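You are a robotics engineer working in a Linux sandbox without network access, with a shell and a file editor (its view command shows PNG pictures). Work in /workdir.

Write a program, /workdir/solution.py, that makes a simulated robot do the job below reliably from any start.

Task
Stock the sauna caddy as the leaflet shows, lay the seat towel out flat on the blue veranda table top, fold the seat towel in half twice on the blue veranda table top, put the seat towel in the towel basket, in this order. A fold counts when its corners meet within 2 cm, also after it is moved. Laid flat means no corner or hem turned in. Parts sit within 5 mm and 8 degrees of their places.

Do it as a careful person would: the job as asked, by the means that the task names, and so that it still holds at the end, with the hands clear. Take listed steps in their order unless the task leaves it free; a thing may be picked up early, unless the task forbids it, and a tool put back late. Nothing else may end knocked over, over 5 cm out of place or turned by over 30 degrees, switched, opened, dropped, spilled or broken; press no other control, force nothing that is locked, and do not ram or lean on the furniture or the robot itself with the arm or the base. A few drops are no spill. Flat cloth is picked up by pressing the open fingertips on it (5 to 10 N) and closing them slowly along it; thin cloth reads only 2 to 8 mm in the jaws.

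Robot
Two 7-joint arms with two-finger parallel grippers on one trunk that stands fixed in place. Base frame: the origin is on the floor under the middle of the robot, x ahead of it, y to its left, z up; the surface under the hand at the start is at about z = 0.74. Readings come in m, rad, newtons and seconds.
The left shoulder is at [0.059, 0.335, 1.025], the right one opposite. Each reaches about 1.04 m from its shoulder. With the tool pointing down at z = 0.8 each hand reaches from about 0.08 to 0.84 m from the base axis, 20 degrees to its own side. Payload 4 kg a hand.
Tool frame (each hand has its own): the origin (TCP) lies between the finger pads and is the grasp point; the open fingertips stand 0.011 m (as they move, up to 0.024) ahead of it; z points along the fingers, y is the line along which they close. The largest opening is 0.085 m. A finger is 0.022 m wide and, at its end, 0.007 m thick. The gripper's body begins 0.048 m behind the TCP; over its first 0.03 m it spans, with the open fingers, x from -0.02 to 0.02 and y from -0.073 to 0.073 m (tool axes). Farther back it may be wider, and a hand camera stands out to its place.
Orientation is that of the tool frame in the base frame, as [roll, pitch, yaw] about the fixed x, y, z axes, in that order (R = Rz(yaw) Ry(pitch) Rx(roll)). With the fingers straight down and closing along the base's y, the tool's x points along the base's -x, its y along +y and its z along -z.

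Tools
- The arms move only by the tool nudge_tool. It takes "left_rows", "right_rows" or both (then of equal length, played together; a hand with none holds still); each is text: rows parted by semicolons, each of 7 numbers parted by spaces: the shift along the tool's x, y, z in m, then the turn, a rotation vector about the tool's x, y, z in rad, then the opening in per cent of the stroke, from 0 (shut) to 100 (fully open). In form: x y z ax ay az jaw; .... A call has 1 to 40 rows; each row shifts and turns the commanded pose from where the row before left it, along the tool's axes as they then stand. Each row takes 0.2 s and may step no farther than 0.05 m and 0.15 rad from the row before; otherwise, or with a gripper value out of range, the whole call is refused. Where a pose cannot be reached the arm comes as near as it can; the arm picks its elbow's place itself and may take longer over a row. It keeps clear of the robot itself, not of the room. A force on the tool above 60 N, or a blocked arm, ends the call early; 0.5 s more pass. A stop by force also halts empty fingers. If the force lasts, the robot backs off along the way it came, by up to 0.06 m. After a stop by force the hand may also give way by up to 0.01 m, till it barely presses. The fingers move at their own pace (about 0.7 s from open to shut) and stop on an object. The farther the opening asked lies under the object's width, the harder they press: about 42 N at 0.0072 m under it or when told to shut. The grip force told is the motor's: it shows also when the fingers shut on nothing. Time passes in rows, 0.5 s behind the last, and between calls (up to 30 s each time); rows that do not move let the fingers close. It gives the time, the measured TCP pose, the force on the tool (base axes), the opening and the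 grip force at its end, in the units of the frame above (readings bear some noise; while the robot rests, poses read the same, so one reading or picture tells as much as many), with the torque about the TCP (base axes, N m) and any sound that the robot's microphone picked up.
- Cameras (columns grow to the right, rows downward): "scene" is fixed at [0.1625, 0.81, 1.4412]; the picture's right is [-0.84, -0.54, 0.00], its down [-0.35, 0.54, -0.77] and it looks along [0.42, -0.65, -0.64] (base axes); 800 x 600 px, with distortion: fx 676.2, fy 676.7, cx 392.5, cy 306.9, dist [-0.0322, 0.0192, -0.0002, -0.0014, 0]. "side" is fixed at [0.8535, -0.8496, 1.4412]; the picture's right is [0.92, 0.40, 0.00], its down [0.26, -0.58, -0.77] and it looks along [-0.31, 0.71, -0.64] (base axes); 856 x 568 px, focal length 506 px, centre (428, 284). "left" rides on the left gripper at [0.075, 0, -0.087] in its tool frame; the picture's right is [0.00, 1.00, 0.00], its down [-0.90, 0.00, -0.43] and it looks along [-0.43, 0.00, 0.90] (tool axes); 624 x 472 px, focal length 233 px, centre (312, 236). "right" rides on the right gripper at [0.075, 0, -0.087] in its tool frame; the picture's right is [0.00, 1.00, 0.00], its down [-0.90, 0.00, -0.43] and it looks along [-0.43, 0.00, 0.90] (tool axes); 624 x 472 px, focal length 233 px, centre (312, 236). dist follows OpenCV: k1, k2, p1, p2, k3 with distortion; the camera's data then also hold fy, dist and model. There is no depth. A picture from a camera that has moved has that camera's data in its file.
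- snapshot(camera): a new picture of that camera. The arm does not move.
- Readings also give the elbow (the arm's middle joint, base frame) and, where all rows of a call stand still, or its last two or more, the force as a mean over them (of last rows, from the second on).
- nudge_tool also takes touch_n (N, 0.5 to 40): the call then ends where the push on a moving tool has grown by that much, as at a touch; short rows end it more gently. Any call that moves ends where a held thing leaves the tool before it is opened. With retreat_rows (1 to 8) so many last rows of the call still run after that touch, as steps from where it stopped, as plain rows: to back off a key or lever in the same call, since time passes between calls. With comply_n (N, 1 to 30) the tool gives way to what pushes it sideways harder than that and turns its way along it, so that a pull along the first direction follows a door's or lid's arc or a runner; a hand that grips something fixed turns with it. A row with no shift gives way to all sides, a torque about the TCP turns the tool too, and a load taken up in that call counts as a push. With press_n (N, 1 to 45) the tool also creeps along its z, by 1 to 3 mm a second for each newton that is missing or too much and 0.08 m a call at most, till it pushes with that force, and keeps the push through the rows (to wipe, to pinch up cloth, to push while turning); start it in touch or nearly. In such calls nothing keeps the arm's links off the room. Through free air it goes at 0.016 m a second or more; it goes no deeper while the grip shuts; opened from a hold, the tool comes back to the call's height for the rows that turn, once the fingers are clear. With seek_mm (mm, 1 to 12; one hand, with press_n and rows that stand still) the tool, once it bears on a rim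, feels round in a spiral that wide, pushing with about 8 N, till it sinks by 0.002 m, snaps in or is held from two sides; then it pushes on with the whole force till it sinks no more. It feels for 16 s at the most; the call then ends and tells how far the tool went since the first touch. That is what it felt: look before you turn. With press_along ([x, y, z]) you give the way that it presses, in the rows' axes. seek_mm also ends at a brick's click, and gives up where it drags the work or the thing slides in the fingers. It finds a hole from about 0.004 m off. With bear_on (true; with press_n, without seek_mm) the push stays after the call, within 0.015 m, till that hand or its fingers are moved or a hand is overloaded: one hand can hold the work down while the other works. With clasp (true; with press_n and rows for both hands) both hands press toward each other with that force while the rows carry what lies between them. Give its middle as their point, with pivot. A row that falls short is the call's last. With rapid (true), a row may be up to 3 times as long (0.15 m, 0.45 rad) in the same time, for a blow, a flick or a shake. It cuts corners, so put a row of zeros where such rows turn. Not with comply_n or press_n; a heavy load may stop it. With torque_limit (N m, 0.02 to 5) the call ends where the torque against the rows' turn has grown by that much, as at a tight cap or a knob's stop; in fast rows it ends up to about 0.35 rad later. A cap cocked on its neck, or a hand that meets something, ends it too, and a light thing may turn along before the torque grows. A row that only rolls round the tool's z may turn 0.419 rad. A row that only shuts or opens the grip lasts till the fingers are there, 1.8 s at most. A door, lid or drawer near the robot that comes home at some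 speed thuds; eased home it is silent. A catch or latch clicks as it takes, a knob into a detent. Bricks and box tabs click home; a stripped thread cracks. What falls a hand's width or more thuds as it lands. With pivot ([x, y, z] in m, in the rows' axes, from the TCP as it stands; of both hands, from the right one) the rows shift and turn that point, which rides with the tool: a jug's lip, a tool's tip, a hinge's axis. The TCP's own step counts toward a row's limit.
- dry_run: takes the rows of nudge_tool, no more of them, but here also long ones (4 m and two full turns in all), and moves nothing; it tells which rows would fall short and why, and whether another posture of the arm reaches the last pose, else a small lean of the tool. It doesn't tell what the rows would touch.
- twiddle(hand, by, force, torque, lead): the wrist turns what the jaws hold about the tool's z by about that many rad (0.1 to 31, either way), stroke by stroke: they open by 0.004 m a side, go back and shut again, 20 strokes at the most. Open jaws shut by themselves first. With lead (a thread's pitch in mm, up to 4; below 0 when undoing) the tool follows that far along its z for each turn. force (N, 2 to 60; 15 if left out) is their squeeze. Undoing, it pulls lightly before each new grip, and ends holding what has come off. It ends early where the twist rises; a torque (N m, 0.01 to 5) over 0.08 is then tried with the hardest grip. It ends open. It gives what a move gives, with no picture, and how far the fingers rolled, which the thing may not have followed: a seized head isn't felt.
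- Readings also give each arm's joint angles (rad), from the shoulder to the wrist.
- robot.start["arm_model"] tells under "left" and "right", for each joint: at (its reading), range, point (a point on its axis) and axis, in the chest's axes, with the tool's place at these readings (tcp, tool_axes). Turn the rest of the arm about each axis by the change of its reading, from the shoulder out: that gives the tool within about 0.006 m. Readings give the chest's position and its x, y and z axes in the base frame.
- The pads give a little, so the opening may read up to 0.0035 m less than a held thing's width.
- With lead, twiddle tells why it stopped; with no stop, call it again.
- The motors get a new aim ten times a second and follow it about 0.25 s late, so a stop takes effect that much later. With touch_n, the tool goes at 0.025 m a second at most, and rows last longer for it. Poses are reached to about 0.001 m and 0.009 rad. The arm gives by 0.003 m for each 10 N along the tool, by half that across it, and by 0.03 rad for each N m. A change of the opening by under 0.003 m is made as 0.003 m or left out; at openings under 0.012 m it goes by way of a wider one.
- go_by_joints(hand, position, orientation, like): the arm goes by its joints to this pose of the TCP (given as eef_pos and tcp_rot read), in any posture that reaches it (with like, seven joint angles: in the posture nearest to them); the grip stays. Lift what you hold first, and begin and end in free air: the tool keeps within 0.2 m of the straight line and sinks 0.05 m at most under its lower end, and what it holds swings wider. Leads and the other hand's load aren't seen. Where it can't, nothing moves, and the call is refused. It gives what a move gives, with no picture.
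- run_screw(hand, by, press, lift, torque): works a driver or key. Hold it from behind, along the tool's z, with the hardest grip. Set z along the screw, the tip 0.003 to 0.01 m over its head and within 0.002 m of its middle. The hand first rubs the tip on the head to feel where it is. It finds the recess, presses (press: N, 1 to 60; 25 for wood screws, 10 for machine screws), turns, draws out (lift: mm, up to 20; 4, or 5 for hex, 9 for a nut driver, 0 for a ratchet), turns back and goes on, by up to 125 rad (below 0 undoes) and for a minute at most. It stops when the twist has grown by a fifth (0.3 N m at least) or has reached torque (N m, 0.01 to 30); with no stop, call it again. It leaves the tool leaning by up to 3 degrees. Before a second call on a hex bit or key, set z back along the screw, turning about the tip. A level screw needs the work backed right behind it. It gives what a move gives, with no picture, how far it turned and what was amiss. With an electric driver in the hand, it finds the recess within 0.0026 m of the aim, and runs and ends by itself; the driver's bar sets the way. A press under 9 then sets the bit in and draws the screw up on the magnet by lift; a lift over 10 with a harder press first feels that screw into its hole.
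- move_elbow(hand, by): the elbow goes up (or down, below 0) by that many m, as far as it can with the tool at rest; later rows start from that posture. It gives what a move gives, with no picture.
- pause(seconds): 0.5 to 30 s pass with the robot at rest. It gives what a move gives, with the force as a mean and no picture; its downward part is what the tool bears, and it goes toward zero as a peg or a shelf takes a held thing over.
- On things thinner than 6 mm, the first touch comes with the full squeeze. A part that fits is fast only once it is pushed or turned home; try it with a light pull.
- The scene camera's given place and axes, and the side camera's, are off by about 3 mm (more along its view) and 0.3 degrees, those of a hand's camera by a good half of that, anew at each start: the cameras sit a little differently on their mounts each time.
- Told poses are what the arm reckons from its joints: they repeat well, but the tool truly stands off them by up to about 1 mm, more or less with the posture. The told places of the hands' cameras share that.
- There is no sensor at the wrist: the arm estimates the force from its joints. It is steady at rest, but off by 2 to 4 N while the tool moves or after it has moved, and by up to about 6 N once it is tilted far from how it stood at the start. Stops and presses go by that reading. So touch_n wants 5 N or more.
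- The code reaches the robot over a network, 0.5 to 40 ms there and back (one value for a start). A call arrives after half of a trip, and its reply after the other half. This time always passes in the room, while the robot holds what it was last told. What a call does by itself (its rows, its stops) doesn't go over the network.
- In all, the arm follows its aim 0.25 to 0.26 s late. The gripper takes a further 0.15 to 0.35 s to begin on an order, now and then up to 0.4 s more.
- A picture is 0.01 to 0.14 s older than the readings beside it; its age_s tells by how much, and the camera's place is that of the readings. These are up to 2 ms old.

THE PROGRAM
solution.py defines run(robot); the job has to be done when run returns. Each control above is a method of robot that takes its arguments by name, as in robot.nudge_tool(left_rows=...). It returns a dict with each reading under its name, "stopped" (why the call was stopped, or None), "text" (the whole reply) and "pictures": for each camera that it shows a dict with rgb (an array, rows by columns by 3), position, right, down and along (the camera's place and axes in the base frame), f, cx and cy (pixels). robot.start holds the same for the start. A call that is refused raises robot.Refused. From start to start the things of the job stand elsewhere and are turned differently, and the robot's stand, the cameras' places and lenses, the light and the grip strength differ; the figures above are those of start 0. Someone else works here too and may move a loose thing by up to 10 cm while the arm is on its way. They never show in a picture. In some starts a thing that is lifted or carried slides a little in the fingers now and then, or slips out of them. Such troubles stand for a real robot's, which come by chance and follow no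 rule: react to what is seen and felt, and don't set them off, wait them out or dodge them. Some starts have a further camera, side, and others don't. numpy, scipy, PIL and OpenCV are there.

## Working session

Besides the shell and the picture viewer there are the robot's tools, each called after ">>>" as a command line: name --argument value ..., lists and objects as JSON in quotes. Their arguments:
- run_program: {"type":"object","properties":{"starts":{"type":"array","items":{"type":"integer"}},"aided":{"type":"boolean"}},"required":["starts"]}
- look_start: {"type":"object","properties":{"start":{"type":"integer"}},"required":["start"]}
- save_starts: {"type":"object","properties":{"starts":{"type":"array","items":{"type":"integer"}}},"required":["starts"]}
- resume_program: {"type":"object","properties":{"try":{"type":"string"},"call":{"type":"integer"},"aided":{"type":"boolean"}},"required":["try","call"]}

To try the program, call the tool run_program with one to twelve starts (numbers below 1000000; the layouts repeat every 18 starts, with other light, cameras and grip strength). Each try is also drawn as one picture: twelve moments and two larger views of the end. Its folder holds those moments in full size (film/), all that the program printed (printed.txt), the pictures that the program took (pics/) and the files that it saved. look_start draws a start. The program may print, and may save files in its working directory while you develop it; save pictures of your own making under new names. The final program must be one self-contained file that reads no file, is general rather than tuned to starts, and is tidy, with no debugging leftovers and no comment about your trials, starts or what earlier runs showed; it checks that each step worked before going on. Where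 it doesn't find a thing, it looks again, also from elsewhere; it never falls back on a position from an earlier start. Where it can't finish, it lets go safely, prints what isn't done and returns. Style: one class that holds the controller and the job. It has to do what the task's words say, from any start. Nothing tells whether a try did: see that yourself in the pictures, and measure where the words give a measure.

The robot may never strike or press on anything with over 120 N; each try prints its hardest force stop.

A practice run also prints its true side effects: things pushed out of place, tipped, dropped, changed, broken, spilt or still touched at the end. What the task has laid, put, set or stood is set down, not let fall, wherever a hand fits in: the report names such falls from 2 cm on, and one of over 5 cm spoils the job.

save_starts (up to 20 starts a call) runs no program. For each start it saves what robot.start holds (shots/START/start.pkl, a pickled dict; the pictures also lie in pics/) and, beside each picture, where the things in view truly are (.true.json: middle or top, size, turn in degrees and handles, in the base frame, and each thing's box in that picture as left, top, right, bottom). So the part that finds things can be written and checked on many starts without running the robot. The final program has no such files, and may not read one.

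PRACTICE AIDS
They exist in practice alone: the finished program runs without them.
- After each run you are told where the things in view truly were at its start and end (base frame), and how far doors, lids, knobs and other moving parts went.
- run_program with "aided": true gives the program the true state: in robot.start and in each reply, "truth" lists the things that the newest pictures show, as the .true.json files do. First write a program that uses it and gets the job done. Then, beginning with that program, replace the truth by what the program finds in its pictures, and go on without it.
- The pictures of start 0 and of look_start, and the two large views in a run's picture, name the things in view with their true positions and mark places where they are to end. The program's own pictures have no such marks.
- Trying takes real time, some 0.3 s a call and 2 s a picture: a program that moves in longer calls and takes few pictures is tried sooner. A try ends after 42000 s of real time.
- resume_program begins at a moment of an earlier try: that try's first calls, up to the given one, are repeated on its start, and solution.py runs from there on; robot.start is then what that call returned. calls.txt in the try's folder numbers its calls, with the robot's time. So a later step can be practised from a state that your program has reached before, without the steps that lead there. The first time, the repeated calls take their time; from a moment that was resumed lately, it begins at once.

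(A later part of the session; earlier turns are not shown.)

View /workdir/v/scenes0.png

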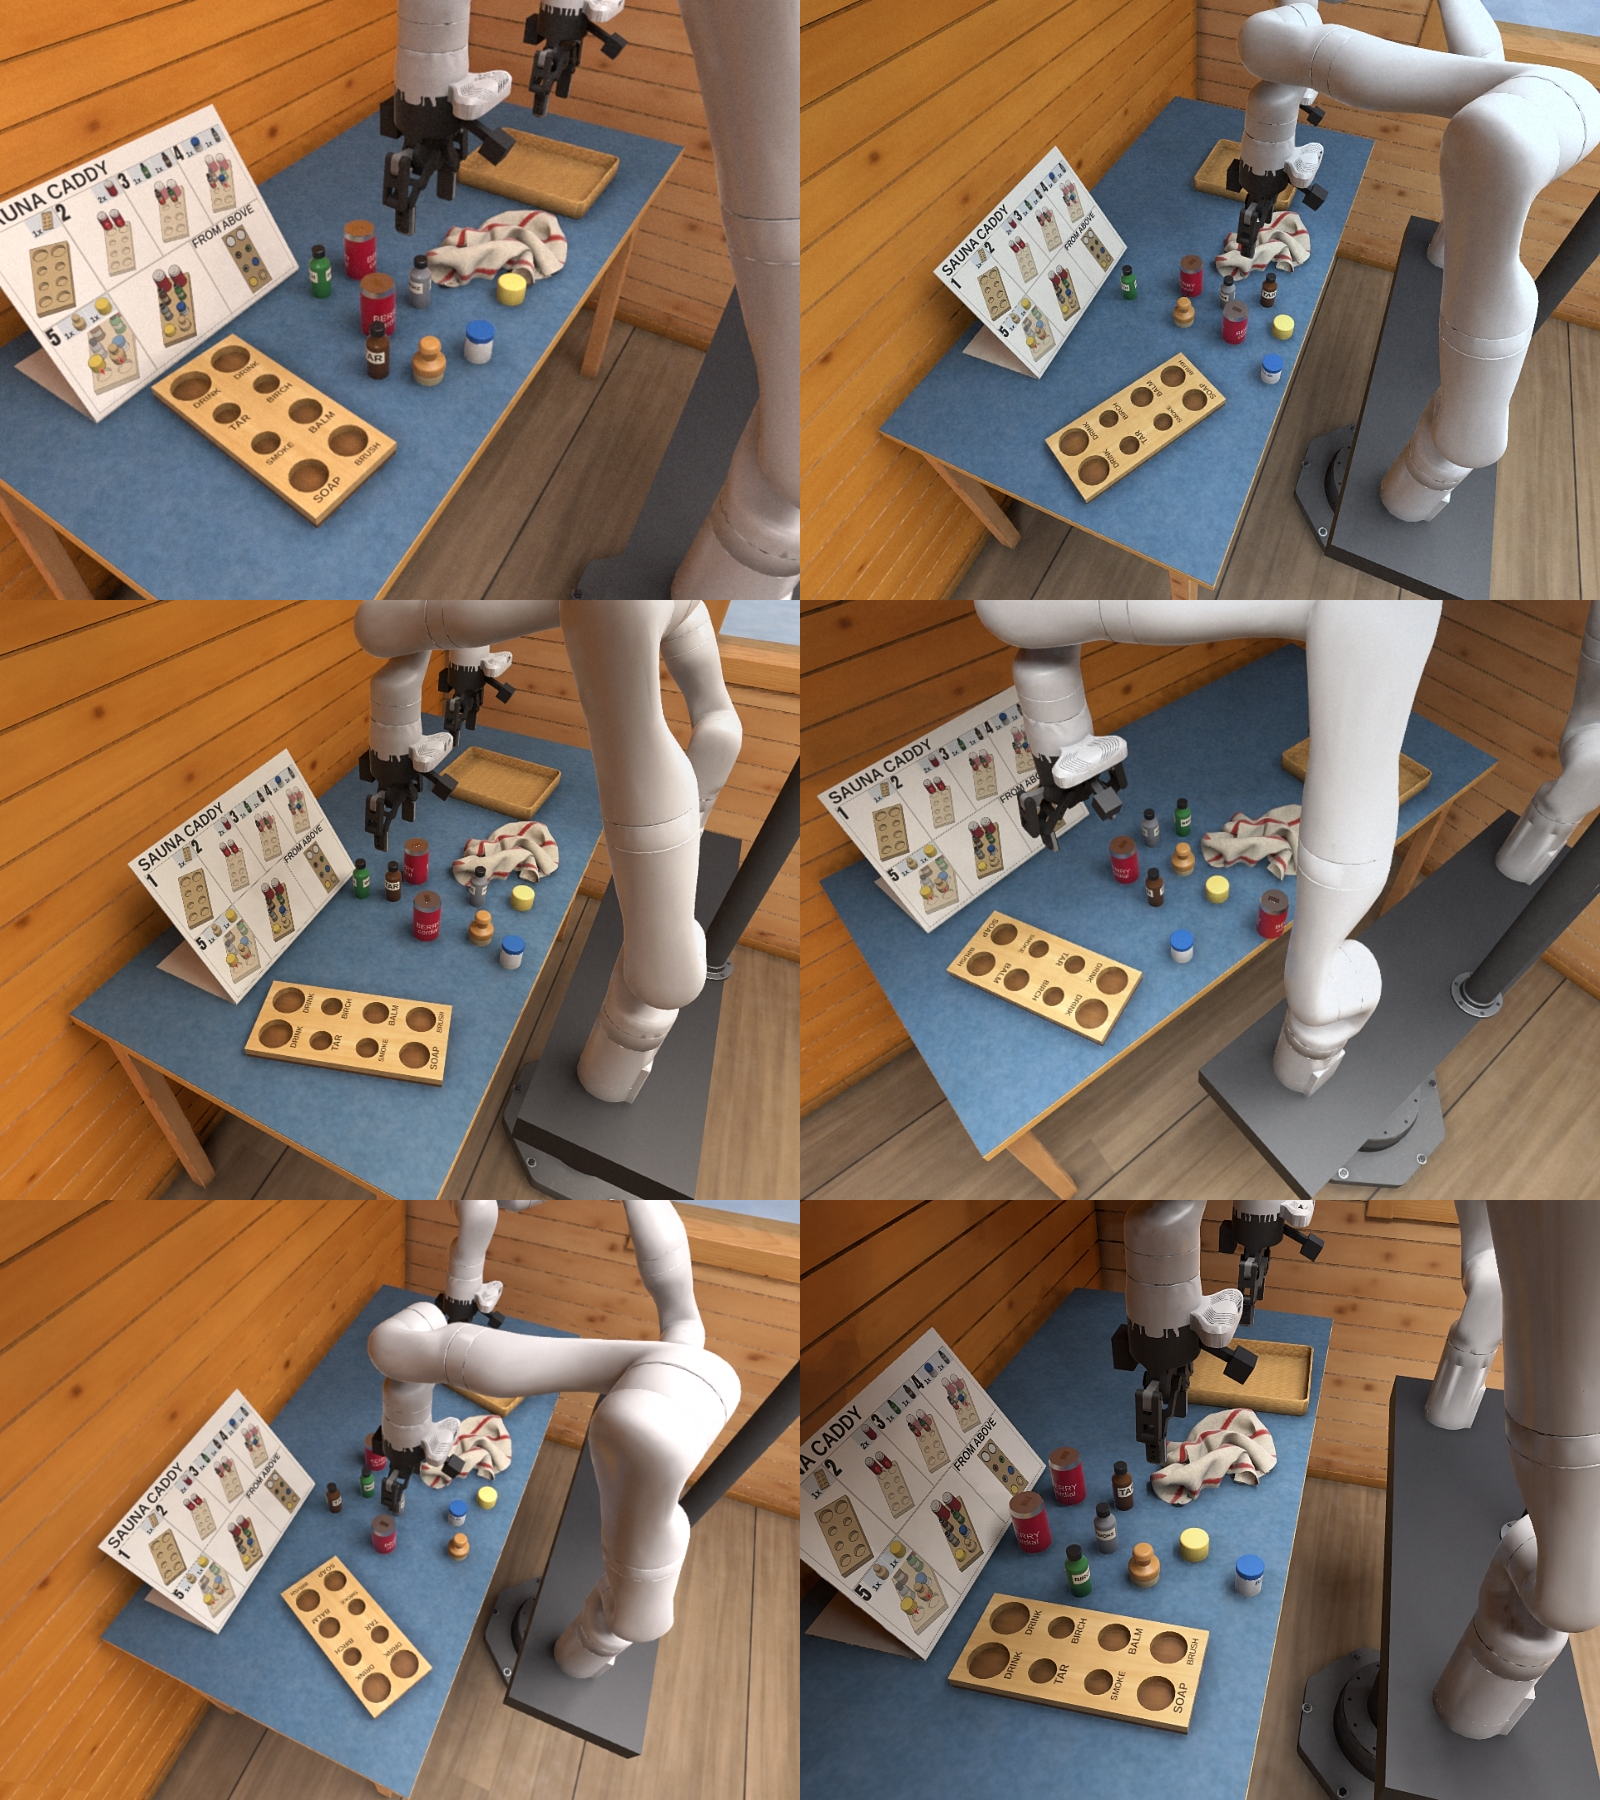

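View /workdir/v/scenes1.png

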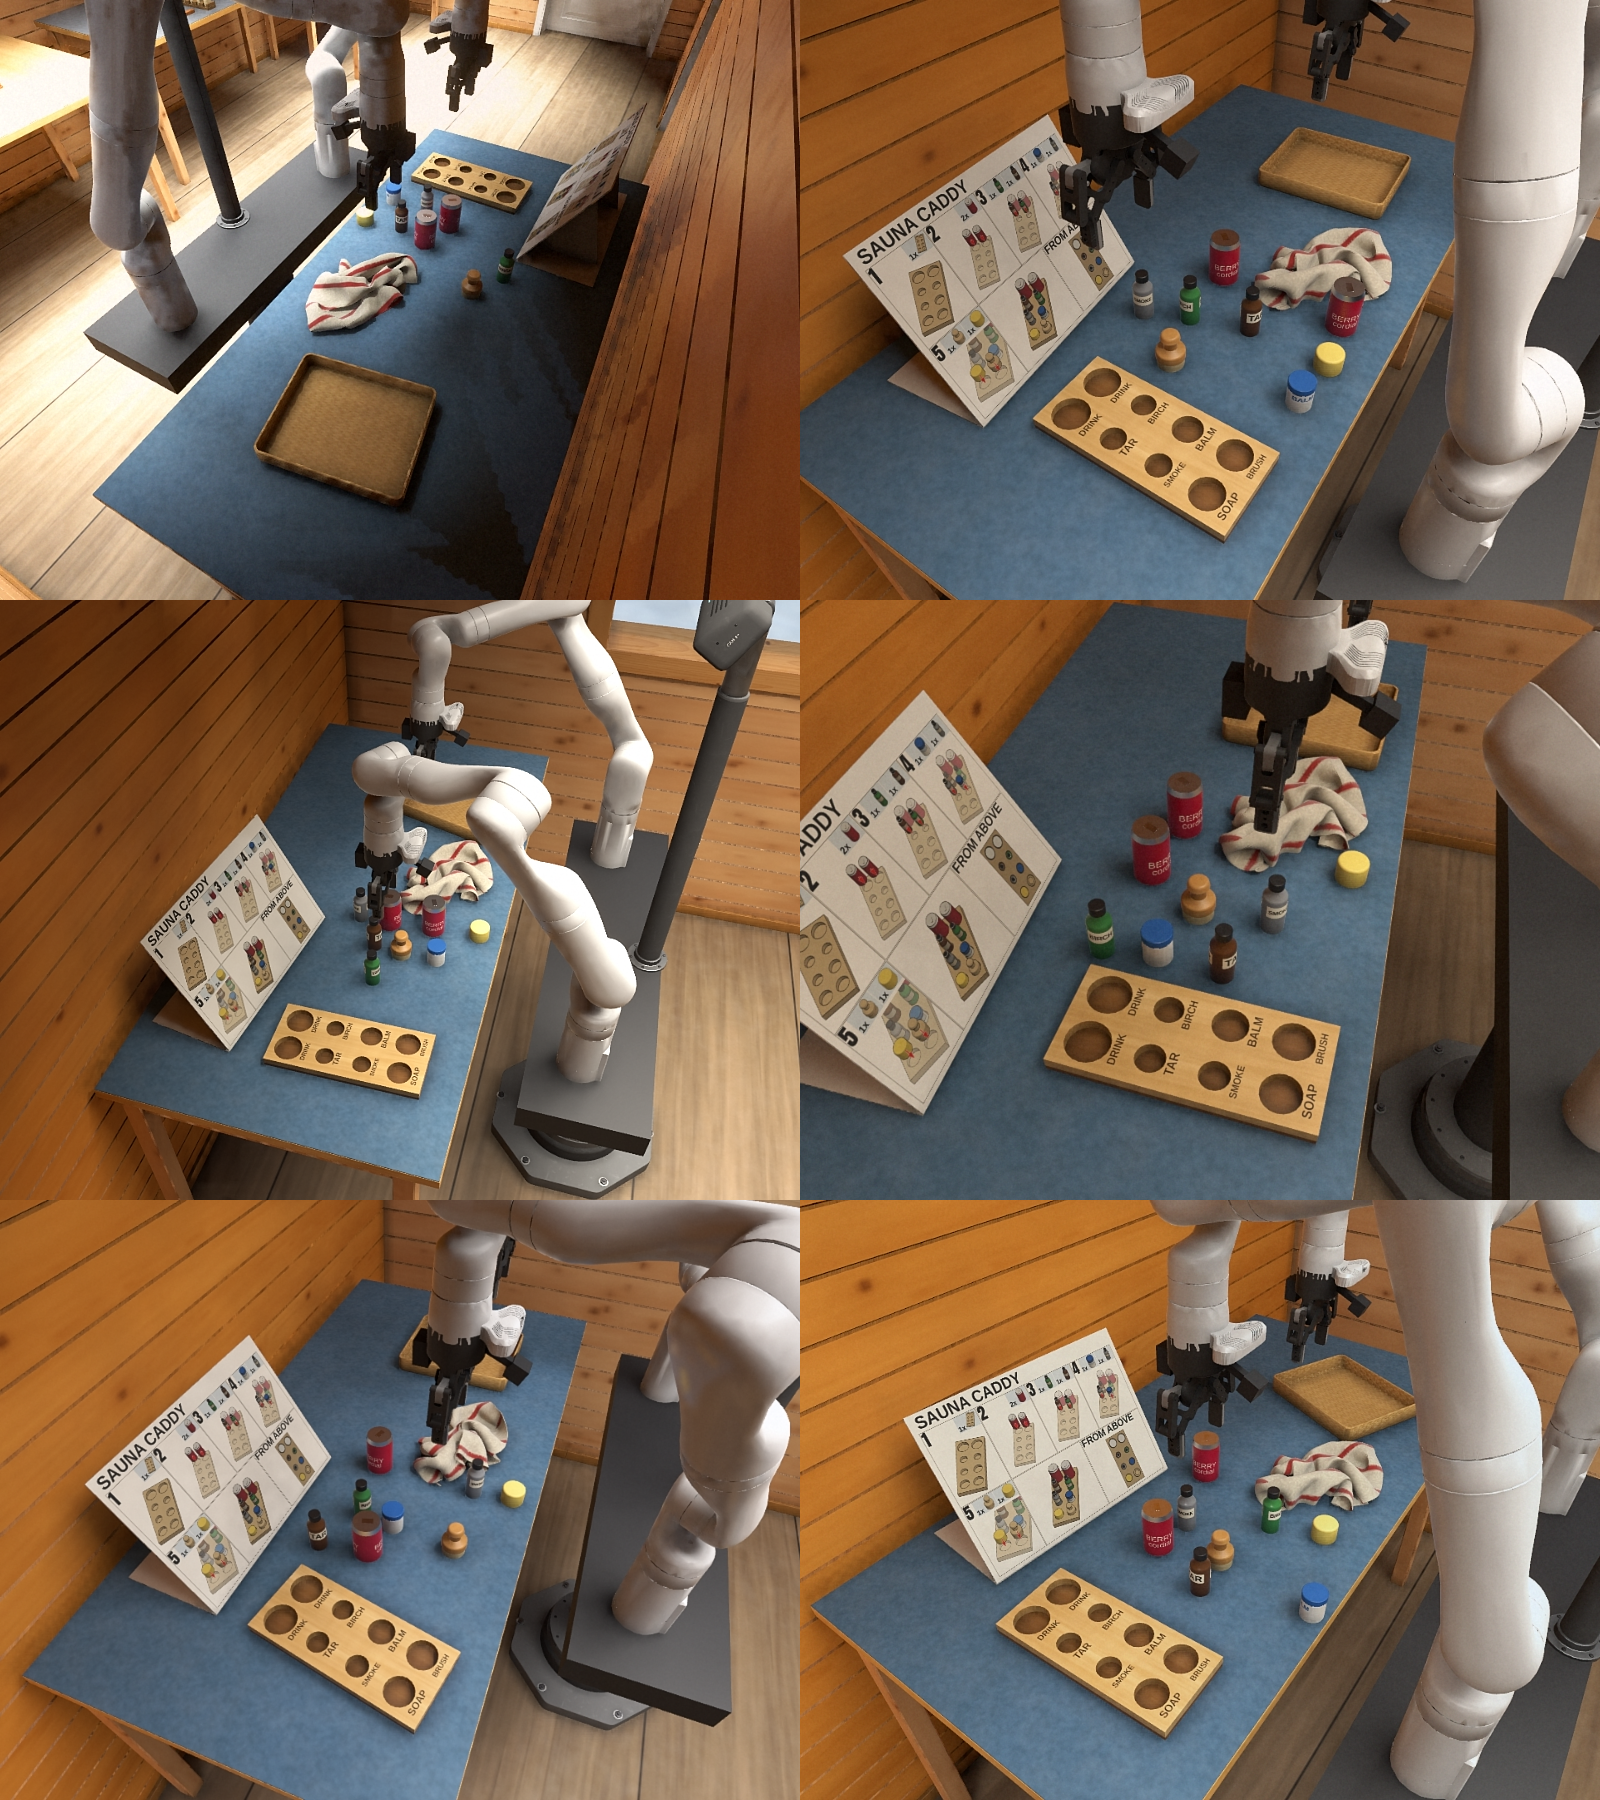

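View /workdir/v/scenes2.png

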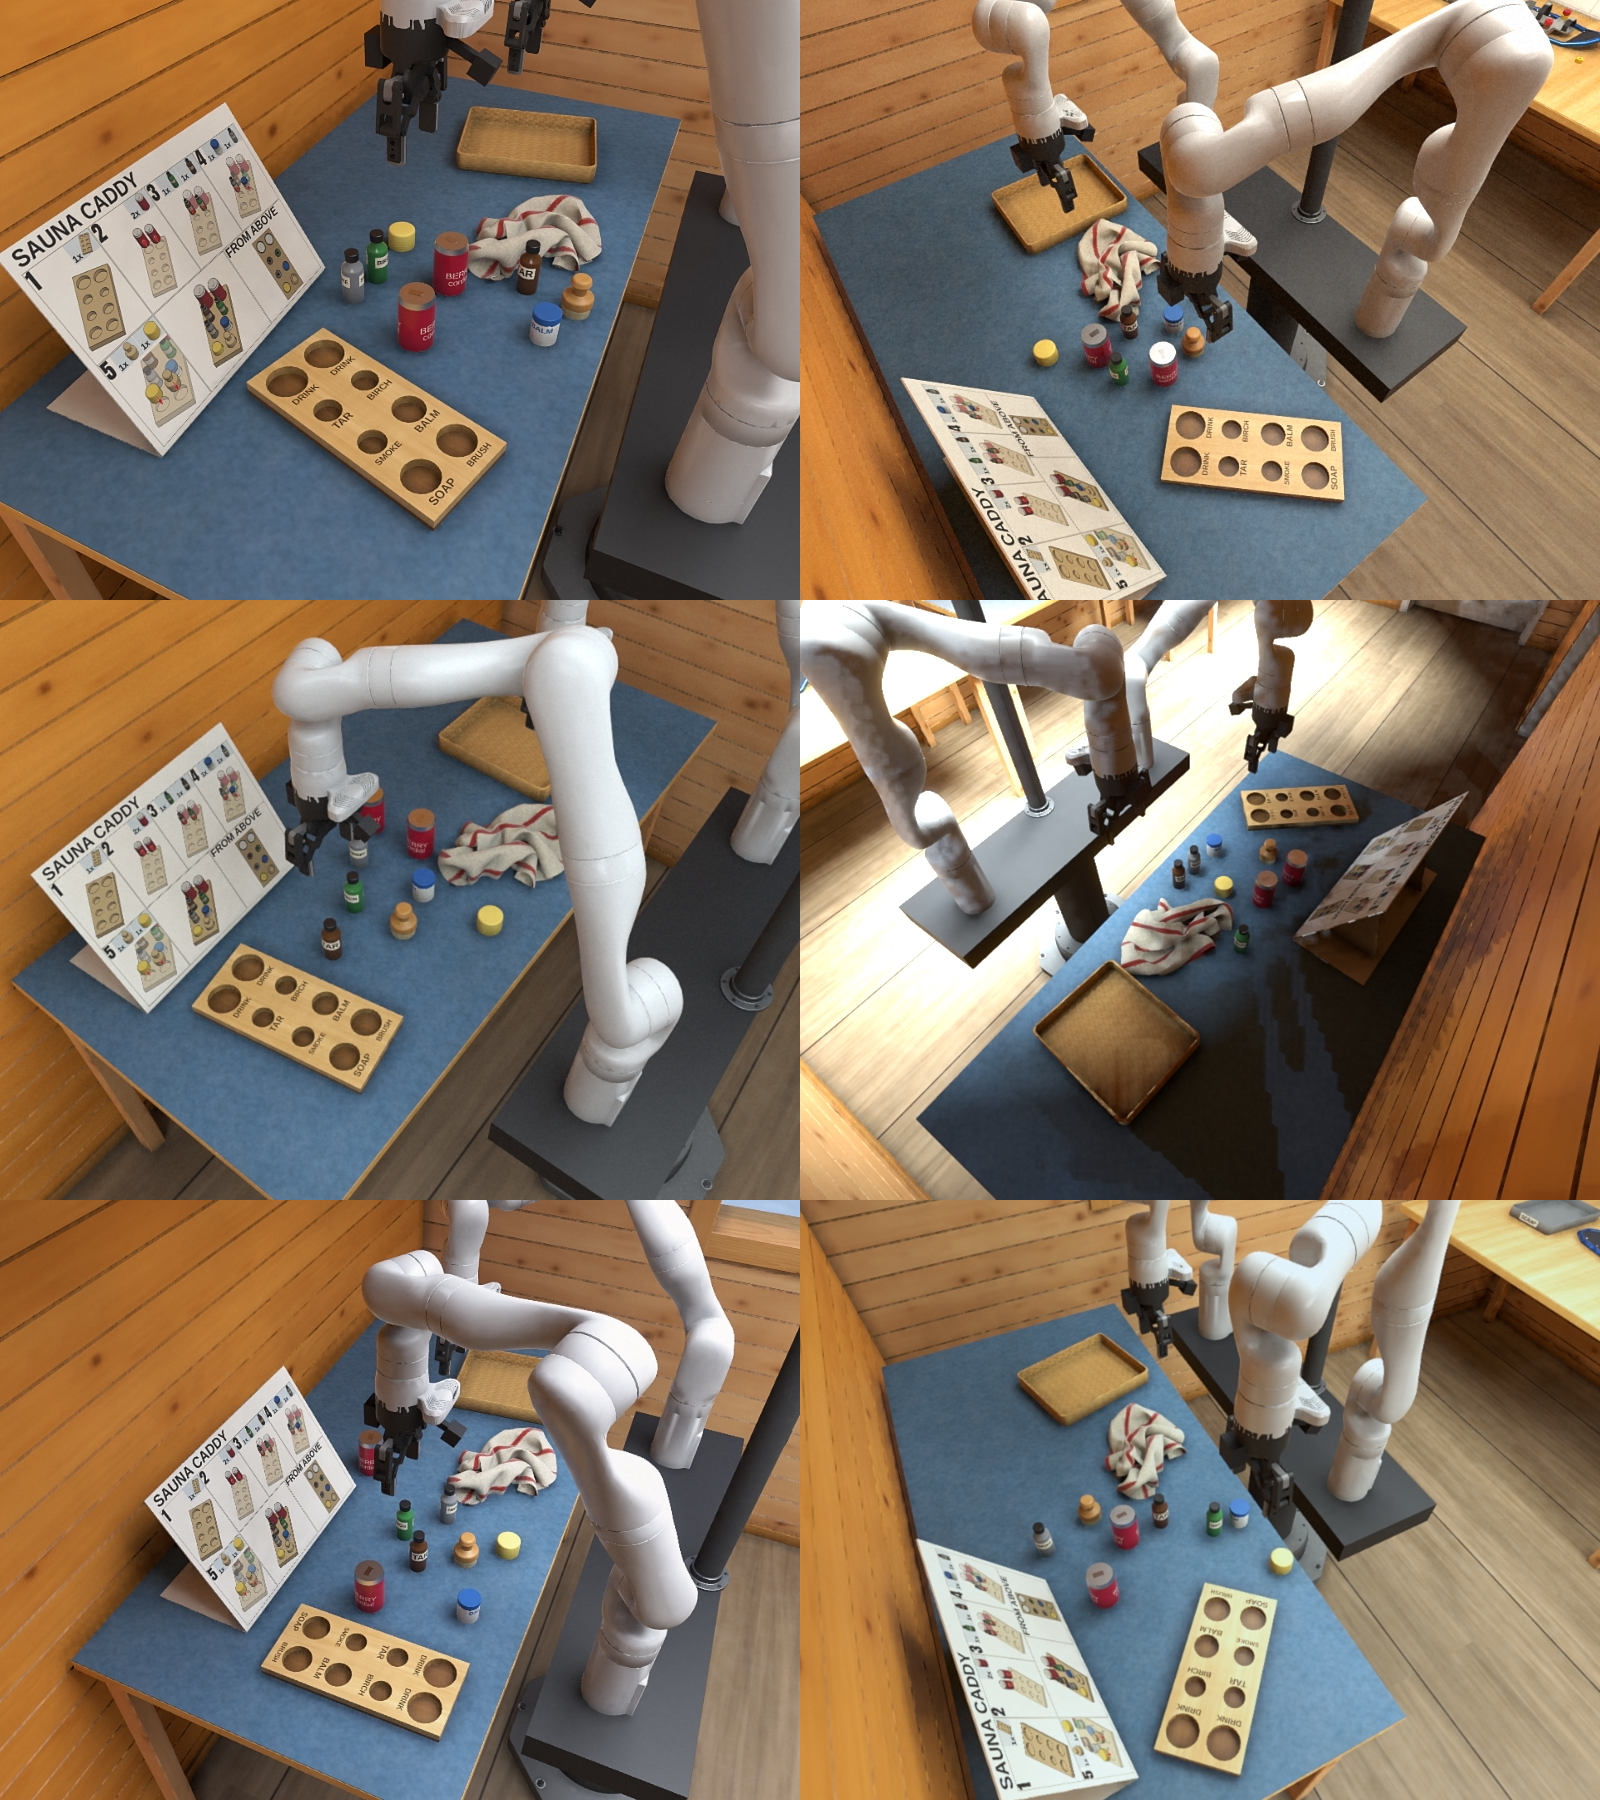

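```bash
cd /workdir; python3 -c "
import json,pickle,glob
for i in range(18):
    T={}
    for f in sorted(glob.glob(f'shots/{i}/pics/*.true.json')):
        for t in json.load(open(f))['things']:
            T[(t['name'],str(t.get('centre',t.get('top'))))]=t
    d=pickle.load(open(f'shots/{i}/start.pkl','rb'))
    print('==',i,{c:(p['rgb'].shape[:2],p['f']) for c,p in d['pictures'].items()},d['chest position'],d['left_eef_pos'],d['right_eef_pos'])
    s=''
    for (n,c),t in sorted(T.items()):
        if 'caddy' in n or 'basket' in n or 'table' in n: print('  ',n,c,t['size'],t['yaw'])
        elif 'towel' in n: print('  ',n,c,t['own_corners'],t['lies_open'],t['top_z'])
        else: s+=f' {n.split()[0][:5]}{n.split()[1][:2]} {t[\"centre\"][:2]}'
    print('  ',s)
"
```

```text
== 0 {'scene': ((600, 800), 676.2), 'right': ((472, 624), 232.8), 'left': ((472, 624), 232.8), 'side': ((568, 856), 506.5)} [0.0, -0.0002, 1.0247] [0.4982, 0.2164, 1.0273] [0.5087, -0.19, 1.0135]
   blue veranda table top [0.72, -0.05, 0.74] [1.39, 0.69] -90.0
   sauna caddy [0.624, 0.397, 0.751] [0.144, 0.32, 0.022] -97.0
   seat towel [0.546, -0.115, 0.759] [[0.556, -0.01, 0.741], [0.611, -0.158, 0.741], [0.492, -0.231, 0.742], [0.447, -0.064, 0.756]] 0.27 0.802
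   towel basket [0.595, -0.42, 0.745] [0.215, 0.265] -90.0
   towel basket [0.595, -0.42, 0.76] [0.225, 0.275, 0.04] -90.0
    berryco [0.609, 0.159] berryco [0.716, 0.054] brownsc [0.557, 0.236] footba [0.453, 0.125] greensc [0.739, 0.134] greysc [0.589, 0.069] roundba [0.493, 0.202] roundye [0.47, -0.024]
== 1 {'scene': ((600, 800), 530.4), 'right': ((472, 624), 232.8), 'left': ((472, 624), 232.8), 'side': ((568, 856), 662.3)} [-0.0, 0.0, 1.0249] [0.4322, 0.1565, 1.0864] [0.5079, -0.1927, 1.0147]
   blue veranda table top [0.67, -0.1, 0.74] [1.39, 0.69] -90.0
   sauna caddy [0.561, 0.389, 0.751] [0.144, 0.32, 0.022] -28.0
   seat towel [0.496, -0.165, 0.759] [[0.506, -0.06, 0.741], [0.561, -0.208, 0.741], [0.442, -0.281, 0.742], [0.397, -0.114, 0.756]] 0.27 0.802
   towel basket [0.617, -0.441, 0.745] [0.215, 0.265] -89.0
   towel basket [0.617, -0.441, 0.76] [0.225, 0.275, 0.04] -89.0
    berryco [0.466, 0.115] berryco [0.605, 0.026] brownsc [0.429, -0.008] footba [0.36, 0.183] greensc [0.731, 0.097] greysc [0.512, 0.037] roundba [0.584, 0.117] roundye [0.372, 0.062]
== 2 {'scene': ((600, 800), 566.5), 'right': ((472, 624), 232.8), 'left': ((472, 624), 232.8), 'side': ((568, 856), 635.5)} [0.0, -0.0, 1.0249] [0.4863, 0.2427, 1.0205] [0.5275, -0.1314, 1.0158]
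   blue veranda table top [0.57, -0.05, 0.74] [1.39, 0.69] -90.0
   sauna caddy [0.458, 0.451, 0.751] [0.144, 0.32, 0.022] -72.0
   sauna caddy leaflet [0.767, 0.287, 0.873] [0.42, 0.193, 0.265] -89.0
   seat towel [0.396, -0.115, 0.759] [[0.406, -0.01, 0.741], [0.461, -0.158, 0.741], [0.342, -0.23, 0.742], [0.297, -0.063, 0.756]] 0.27 0.802
   towel basket [0.52, -0.409, 0.745] [0.215, 0.265] -95.0
   towel basket [0.52, -0.409, 0.76] [0.225, 0.275, 0.04] -95.0
    berryco [0.452, 0.179] berryco [0.546, 0.035] brownsc [0.56, 0.113] footba [0.278, 0.171] greensc [0.623, 0.137] greysc [0.398, 0.045] roundba [0.351, 0.142] roundye [0.312, 0.008]
== 3 {'scene': ((600, 800), 576.2), 'right': ((472, 624), 232.8), 'left': ((472, 624), 232.8), 'side': ((568, 856), 509.2)} [0.0001, 0.0, 1.0248] [0.4277, 0.4486, 1.0908] [0.3745, -0.0353, 1.0284]
   blue veranda table top [0.62, 0.1, 0.74] [1.39, 0.69] -90.0
   sauna caddy [0.473, 0.561, 0.751] [0.144, 0.32, 0.022] 115.0
   seat towel [0.446, 0.035, 0.759] [[0.456, 0.14, 0.741], [0.511, -0.008, 0.741], [0.392, -0.081, 0.742], [0.347, 0.086, 0.756]] 0.27 0.802
   towel basket [0.465, -0.278, 0.745] [0.215, 0.265] -90.0
   towel basket [0.465, -0.278, 0.76] [0.225, 0.275, 0.04] -90.0
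    berryco [0.285, 0.178] berryco [0.569, 0.308] brownsc [0.479, 0.303] footba [0.351, 0.342] greensc [0.588, 0.142] greysc [0.608, 0.213] roundba [0.508, 0.208] roundye [0.411, 0.201]
== 4 {'scene': ((600, 800), 487.5), 'right': ((472, 624), 232.8), 'left': ((472, 624), 232.8), 'side': ((568, 856), 780.3)} [-0.0001, 0.0001, 1.0249] [0.4672, 0.2777, 1.0228] [0.5248, -0.1432, 0.999]
   blue veranda table top [0.62, 0.0, 0.74] [1.39, 0.69] -90.0
   sauna caddy [0.492, 0.472, 0.751] [0.144, 0.32, 0.022] 64.0
   sauna caddy leaflet [0.845, 0.383, 0.873] [0.42, 0.193, 0.265] -89.0
   seat towel [0.446, -0.065, 0.759] [[0.456, 0.04, 0.741], [0.511, -0.108, 0.741], [0.392, -0.18, 0.742], [0.347, -0.013, 0.756]] 0.27 0.802
   towel basket [0.488, -0.379, 0.745] [0.215, 0.265] -107.0
   towel basket [0.488, -0.379, 0.76] [0.225, 0.275, 0.04] -107.0
    berryco [0.523, 0.257] berryco [0.642, 0.049] brownsc [0.674, 0.213] footba [0.396, 0.123] greensc [0.622, 0.141] greysc [0.534, 0.16] roundba [0.362, 0.207] roundye [0.348, 0.047]
== 5 {'scene': ((600, 800), 617.8), 'right': ((472, 624), 232.8), 'left': ((472, 624), 232.8), 'side': ((568, 856), 623.6)} [0.0, -0.0001, 1.0247] [0.4849, 0.2458, 1.0458] [0.4474, -0.1073, 1.0382]
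   blue veranda table top [0.67, 0.0, 0.74] [1.39, 0.69] -90.0
   sauna caddy [0.569, 0.392, 0.751] [0.144, 0.32, 0.022] -88.0
   sauna caddy leaflet [0.879, 0.236, 0.873] [0.42, 0.193, 0.265] -89.0
   seat towel [0.496, -0.065, 0.759] [[0.506, 0.04, 0.741], [0.561, -0.108, 0.741], [0.442, -0.181, 0.742], [0.397, -0.014, 0.756]] 0.27 0.802
   towel basket [0.483, -0.354, 0.745] [0.215, 0.265] -87.0
   towel basket [0.483, -0.354, 0.76] [0.225, 0.275, 0.04] -87.0
    berryco [0.712, 0.085] berryco [0.727, 0.202] brownsc [0.616, 0.081] footba [0.376, 0.205] greensc [0.62, 0.273] greysc [0.61, 0.181] roundba [0.534, 0.226] roundye [0.472, 0.158]
== 6 {'scene': ((600, 800), 493.3), 'right': ((472, 624), 232.8), 'left': ((472, 624), 232.8), 'side': ((568, 856), 718.7)} [0.0001, 0.0, 1.0248] [0.4471, 0.3095, 1.0591] [0.4539, -0.073, 1.0471]
   blue veranda table top [0.57, 0.0, 0.74] [1.39, 0.69] -90.0
   sauna caddy [0.452, 0.451, 0.751] [0.144, 0.32, 0.022] -91.0
   sauna caddy leaflet [0.769, 0.408, 0.873] [0.42, 0.193, 0.265] -90.0
   seat towel [0.396, -0.065, 0.759] [[0.406, 0.04, 0.741], [0.461, -0.108, 0.741], [0.342, -0.181, 0.742], [0.297, -0.014, 0.756]] 0.27 0.802
   towel basket [0.546, -0.383, 0.745] [0.215, 0.265] -81.0
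   towel basket [0.546, -0.383, 0.76] [0.225, 0.275, 0.04] -81.0
    berryco [0.445, 0.151] berryco [0.474, 0.237] brownsc [0.365, 0.175] footba [0.291, 0.272] greensc [0.666, 0.126] greysc [0.395, 0.267] roundba [0.615, 0.046] roundye [0.266, 0.156]
== 7 {'scene': ((600, 800), 638.7), 'right': ((472, 624), 232.8), 'left': ((472, 624), 232.8), 'side': ((568, 856), 466.4)} [-0.0001, -0.0, 1.0248] [0.4974, 0.363, 1.0884] [0.4471, -0.1078, 1.0793]
   blue veranda table top [0.57, 0.0, 0.74] [1.39, 0.69] -90.0
   sauna caddy [0.444, 0.397, 0.751] [0.144, 0.32, 0.022] -91.0
   sauna caddy leaflet [0.78, 0.308, 0.873] [0.42, 0.193, 0.265] -85.0
   seat towel [0.396, -0.065, 0.759] [[0.406, 0.04, 0.741], [0.461, -0.108, 0.741], [0.342, -0.181, 0.742], [0.297, -0.014, 0.756]] 0.27 0.802
   towel basket [0.509, -0.388, 0.745] [0.215, 0.265] -87.0
   towel basket [0.509, -0.388, 0.76] [0.225, 0.275, 0.04] -87.0
    berryco [0.314, 0.038] berryco [0.544, 0.035] brownsc [0.439, 0.126] footba [0.304, 0.22] greensc [0.537, 0.157] greysc [0.611, 0.188] roundba [0.51, 0.256] roundye [0.296, 0.132]
== 8 {'scene': ((600, 800), 790.2), 'right': ((472, 624), 232.8), 'left': ((472, 624), 232.8), 'side': ((568, 856), 649.7)} [-0.0001, -0.0001, 1.0248] [0.4954, 0.2223, 0.9891] [0.5145, -0.1741, 1.0268]
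   blue veranda table top [0.62, -0.05, 0.74] [1.39, 0.69] -90.0
   sauna caddy [0.51, 0.428, 0.751] [0.144, 0.32, 0.022] -89.0
   sauna caddy leaflet [0.812, 0.274, 0.873] [0.42, 0.193, 0.265] -98.0
   seat towel [0.446, -0.115, 0.759] [[0.456, -0.01, 0.741], [0.511, -0.158, 0.741], [0.392, -0.231, 0.742], [0.347, -0.064, 0.756]] 0.27 0.802
   towel basket [0.468, -0.426, 0.745] [0.215, 0.265] -107.0
   towel basket [0.468, -0.426, 0.76] [0.225, 0.275, 0.04] -107.0
    berryco [0.433, 0.047] berryco [0.535, 0.057] brownsc [0.55, 0.133] footba [0.403, 0.138] greensc [0.524, 0.232] greysc [0.606, 0.053] roundba [0.484, 0.14] roundye [0.324, 0.039]
== 9 {'scene': ((600, 800), 736.1), 'right': ((472, 624), 232.8), 'left': ((472, 624), 232.8), 'side': ((568, 856), 485.5)} [-0.0001, -0.0, 1.0248] [0.478, 0.2589, 1.0576] [0.4442, -0.1197, 1.0567]
   blue veranda table top [0.67, 0.0, 0.74] [1.39, 0.69] -90.0
   sauna caddy [0.526, 0.373, 0.751] [0.144, 0.32, 0.022] -91.0
   seat towel [0.496, -0.065, 0.759] [[0.506, 0.04, 0.741], [0.561, -0.108, 0.741], [0.442, -0.18, 0.742], [0.397, -0.014, 0.756]] 0.27 0.802
   towel basket [0.51, -0.347, 0.745] [0.215, 0.265] -94.0
   towel basket [0.51, -0.347, 0.76] [0.225, 0.275, 0.04] -94.0
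    berryco [0.648, -0.005] berryco [0.666, 0.103] brownsc [0.524, 0.251] footba [0.612, 0.245] greensc [0.686, 0.255] greysc [0.479, 0.152] roundba [0.582, 0.158] roundye [0.387, 0.031]
== 10 {'scene': ((600, 800), 549.9), 'right': ((472, 624), 232.8), 'left': ((472, 624), 232.8), 'side': ((568, 856), 780.3)} [-0.0002, 0.0, 1.0249] [0.4266, 0.3371, 1.0689] [0.4549, -0.0679, 1.0724]
   blue veranda table top [0.62, 0.1, 0.74] [1.39, 0.69] -90.0
   sauna caddy [0.498, 0.561, 0.751] [0.144, 0.32, 0.022] -101.0
   seat towel [0.465, 0.053, 0.761] [[0.469, 0.169, 0.741], [0.53, 0.02, 0.741], [0.432, -0.065, 0.741], [0.41, 0.116, 0.743]] 0.24 0.805
   towel basket [0.557, -0.292, 0.745] [0.215, 0.265] -90.0
   towel basket [0.557, -0.292, 0.76] [0.225, 0.275, 0.04] -90.0
    berryco [0.546, 0.378] berryco [0.608, 0.161] brownsc [0.639, 0.393] footba [0.525, 0.304] greensc [0.591, 0.295] greysc [0.402, 0.164] roundba [0.399, 0.316] roundye [0.324, 0.155]
== 11 {'scene': ((600, 800), 626.9), 'right': ((472, 624), 232.8), 'left': ((472, 624), 232.8), 'side': ((568, 856), 702.7)} [0.0002, -0.0001, 1.0248] [0.4845, 0.2462, 1.0424] [0.5191, -0.1605, 0.9954]
   blue veranda table top [0.62, -0.05, 0.74] [1.39, 0.69] -90.0
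   sauna caddy [0.518, 0.431, 0.751] [0.144, 0.32, 0.022] -89.0
   sauna caddy leaflet [0.83, 0.223, 0.873] [0.42, 0.193, 0.265] -95.0
   seat towel [0.446, -0.115, 0.759] [[0.456, -0.01, 0.741], [0.511, -0.158, 0.741], [0.392, -0.23, 0.742], [0.347, -0.063, 0.756]] 0.27 0.802
   towel basket [0.538, -0.43, 0.745] [0.215, 0.265] -114.0
   towel basket [0.538, -0.43, 0.76] [0.225, 0.275, 0.04] -114.0
    berryco [0.591, 0.212] berryco [0.641, -0.006] brownsc [0.473, 0.252] footba [0.299, 0.191] greensc [0.456, 0.054] greysc [0.583, 0.138] roundba [0.482, 0.181] roundye [0.364, 0.019]
== 12 {'scene': ((600, 800), 690.0), 'right': ((472, 624), 232.8), 'left': ((472, 624), 232.8), 'side': ((568, 856), 780.3)} [-0.0, 0.0001, 1.0247] [0.4902, 0.2359, 1.0597] [0.4508, -0.089, 1.0556]
   blue veranda table top [0.57, 0.0, 0.74] [1.39, 0.69] -90.0
   sauna caddy [0.467, 0.405, 0.751] [0.144, 0.32, 0.022] -106.0
   sauna caddy leaflet [0.773, 0.359, 0.873] [0.42, 0.193, 0.265] -89.0
   seat towel [0.396, -0.065, 0.759] [[0.406, 0.04, 0.741], [0.461, -0.108, 0.741], [0.342, -0.181, 0.742], [0.297, -0.014, 0.756]] 0.27 0.802
   towel basket [0.498, -0.393, 0.745] [0.215, 0.265] -77.0
   towel basket [0.498, -0.393, 0.76] [0.225, 0.275, 0.04] -77.0
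    berryco [0.476, 0.241] berryco [0.479, 0.103] brownsc [0.365, 0.053] footba [0.309, 0.153] greensc [0.593, 0.13] greysc [0.605, 0.191] roundba [0.281, 0.073] roundye [0.596, 0.03]
== 13 {'scene': ((600, 800), 532.6), 'right': ((472, 624), 232.8), 'left': ((472, 624), 232.8), 'side': ((568, 856), 601.0)} [-0.0001, -0.0, 1.0246] [0.4865, 0.2422, 1.0232] [0.5229, -0.1468, 1.0102]
   blue veranda table top [0.62, -0.05, 0.74] [1.39, 0.69] -90.0
   sauna caddy [0.469, 0.4, 0.751] [0.144, 0.32, 0.022] -133.0
   sauna caddy leaflet [0.825, 0.271, 0.873] [0.42, 0.193, 0.265] -86.0
   seat towel [0.446, -0.115, 0.759] [[0.456, -0.01, 0.741], [0.511, -0.158, 0.741], [0.392, -0.23, 0.742], [0.347, -0.063, 0.756]] 0.27 0.802
   towel basket [0.441, -0.391, 0.745] [0.215, 0.265] -91.0
   towel basket [0.441, -0.391, 0.76] [0.225, 0.275, 0.04] -91.0
    berryco [0.507, 0.168] berryco [0.59, 0.054] brownsc [0.507, 0.04] footba [0.421, 0.08] greensc [0.582, 0.121] greysc [0.321, 0.067] roundba [0.423, 0.152] roundye [0.677, -0.012]
== 14 {'scene': ((600, 800), 790.2), 'right': ((472, 624), 232.8), 'left': ((472, 624), 232.8), 'side': ((568, 856), 460.3)} [0.0, -0.0, 1.0247] [0.5567, 0.3548, 0.9996] [0.4481, -0.1014, 1.0301]
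   blue veranda table top [0.62, 0.05, 0.74] [1.39, 0.69] -90.0
   sauna caddy [0.52, 0.503, 0.751] [0.144, 0.32, 0.022] -80.0
   sauna caddy leaflet [0.832, 0.447, 0.873] [0.42, 0.193, 0.265] -87.0
   seat towel [0.446, -0.015, 0.759] [[0.456, 0.09, 0.741], [0.511, -0.058, 0.741], [0.392, -0.13, 0.742], [0.347, 0.037, 0.756]] 0.27 0.802
   towel basket [0.586, -0.29, 0.745] [0.215, 0.265] -92.0
   towel basket [0.586, -0.29, 0.76] [0.225, 0.275, 0.04] -92.0
    berryco [0.578, 0.078] berryco [0.694, 0.085] brownsc [0.558, 0.367] footba [0.509, 0.163] greensc [0.593, 0.263] greysc [0.652, 0.175] roundba [0.489, 0.252] roundye [0.37, 0.152]
== 15 {'scene': ((600, 800), 468.3), 'right': ((472, 624), 232.8), 'left': ((472, 624), 232.8), 'side': ((568, 856), 703.8)} [0.0001, 0.0, 1.0248] [0.5204, 0.2574, 1.011] [0.439, -0.1378, 1.0695]
   blue veranda table top [0.72, -0.05, 0.74] [1.39, 0.69] -90.0
   sauna caddy [0.575, 0.432, 0.751] [0.144, 0.32, 0.022] 130.0
   sauna caddy leaflet [0.884, 0.228, 0.873] [0.42, 0.193, 0.265] -94.0
   seat towel [0.546, -0.115, 0.759] [[0.556, -0.01, 0.741], [0.611, -0.158, 0.741], [0.492, -0.23, 0.742], [0.447, -0.064, 0.756]] 0.27 0.802
   towel basket [0.59, -0.401, 0.745] [0.215, 0.265] -96.0
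   towel basket [0.59, -0.401, 0.76] [0.225, 0.275, 0.04] -96.0
    berryco [0.657, 0.086] berryco [0.685, 0.188] brownsc [0.452, 0.006] footba [0.464, 0.151] greensc [0.684, -0.064] greysc [0.457, 0.066] roundba [0.597, 0.216] roundye [0.558, 0.054]
== 16 {'scene': ((600, 800), 726.4), 'right': ((472, 624), 232.8), 'left': ((472, 624), 232.8), 'side': ((568, 856), 574.9)} [0.0001, -0.0, 1.0248] [0.4591, 0.2898, 1.0561] [0.5279, -0.1302, 0.9887]
   blue veranda table top [0.57, -0.05, 0.74] [1.39, 0.69] -90.0
   sauna caddy [0.445, 0.461, 0.751] [0.144, 0.32, 0.022] 91.0
   sauna caddy leaflet [0.762, 0.264, 0.873] [0.42, 0.193, 0.265] -91.0
   seat towel [0.396, -0.115, 0.759] [[0.406, -0.01, 0.741], [0.461, -0.158, 0.741], [0.342, -0.231, 0.742], [0.297, -0.064, 0.756]] 0.27 0.802
   towel basket [0.458, -0.416, 0.745] [0.215, 0.265] -84.0
   towel basket [0.458, -0.416, 0.76] [0.225, 0.275, 0.04] -84.0
    berryco [0.502, 0.325] berryco [0.656, -0.008] brownsc [0.456, 0.207] footba [0.329, 0.277] greensc [0.512, 0.143] greysc [0.45, 0.066] roundba [0.378, 0.154] roundye [0.31, 0.101]
== 17 {'scene': ((600, 800), 544.0), 'right': ((472, 624), 232.8), 'left': ((472, 624), 232.8), 'side': ((568, 856), 780.3)} [0.0001, -0.0003, 1.025] [0.4179, 0.4675, 1.0792] [0.3764, -0.0105, 1.0149]
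   blue veranda table top [0.62, 0.1, 0.74] [1.39, 0.69] -90.0
   sauna caddy [0.523, 0.588, 0.751] [0.144, 0.32, 0.022] -42.0
   seat towel [0.446, 0.035, 0.759] [[0.456, 0.14, 0.741], [0.511, -0.008, 0.741], [0.392, -0.08, 0.742], [0.347, 0.087, 0.756]] 0.27 0.802
   towel basket [0.48, -0.276, 0.745] [0.215, 0.265] -75.0
   towel basket [0.48, -0.276, 0.76] [0.225, 0.275, 0.04] -75.0
    berryco [0.567, 0.246] berryco [0.655, 0.353] brownsc [0.484, 0.236] footba [0.331, 0.305] greensc [0.391, 0.305] greysc [0.727, 0.197] roundba [0.616, 0.156] roundye [0.309, 0.443]
```

```bash
cd /workdir; python3 -c "
import cv2,numpy as np
a=cv2.imread('shots/12/pics/000_scene.png')[90:470,0:340]
b=cv2.imread('shots/9/pics/000_scene.png')[80:530,0:280]
a=cv2.resize(a,None,fx=3,fy=3,interpolation=cv2.INTER_CUBIC)
b=cv2.resize(b,(int(280*1140/450),1140),interpolation=cv2.INTER_CUBIC)
cv2.imwrite('v/leaf.png',np.hstack([a,b]))
for cam in ('left','right'):
  ims=[cv2.resize(cv2.imread(f'shots/{i}/pics/000_{cam}.png'),(624,472)) for i in (1,3,6,9,13,15,16,17,4)]
  cv2.imwrite(f'v/{cam}s.png',np.vstack([np.hstack(ims[:3]),np.hstack(ims[3:6]),np.hstack(ims[6:])]))
"
```

```text
(no output)
```

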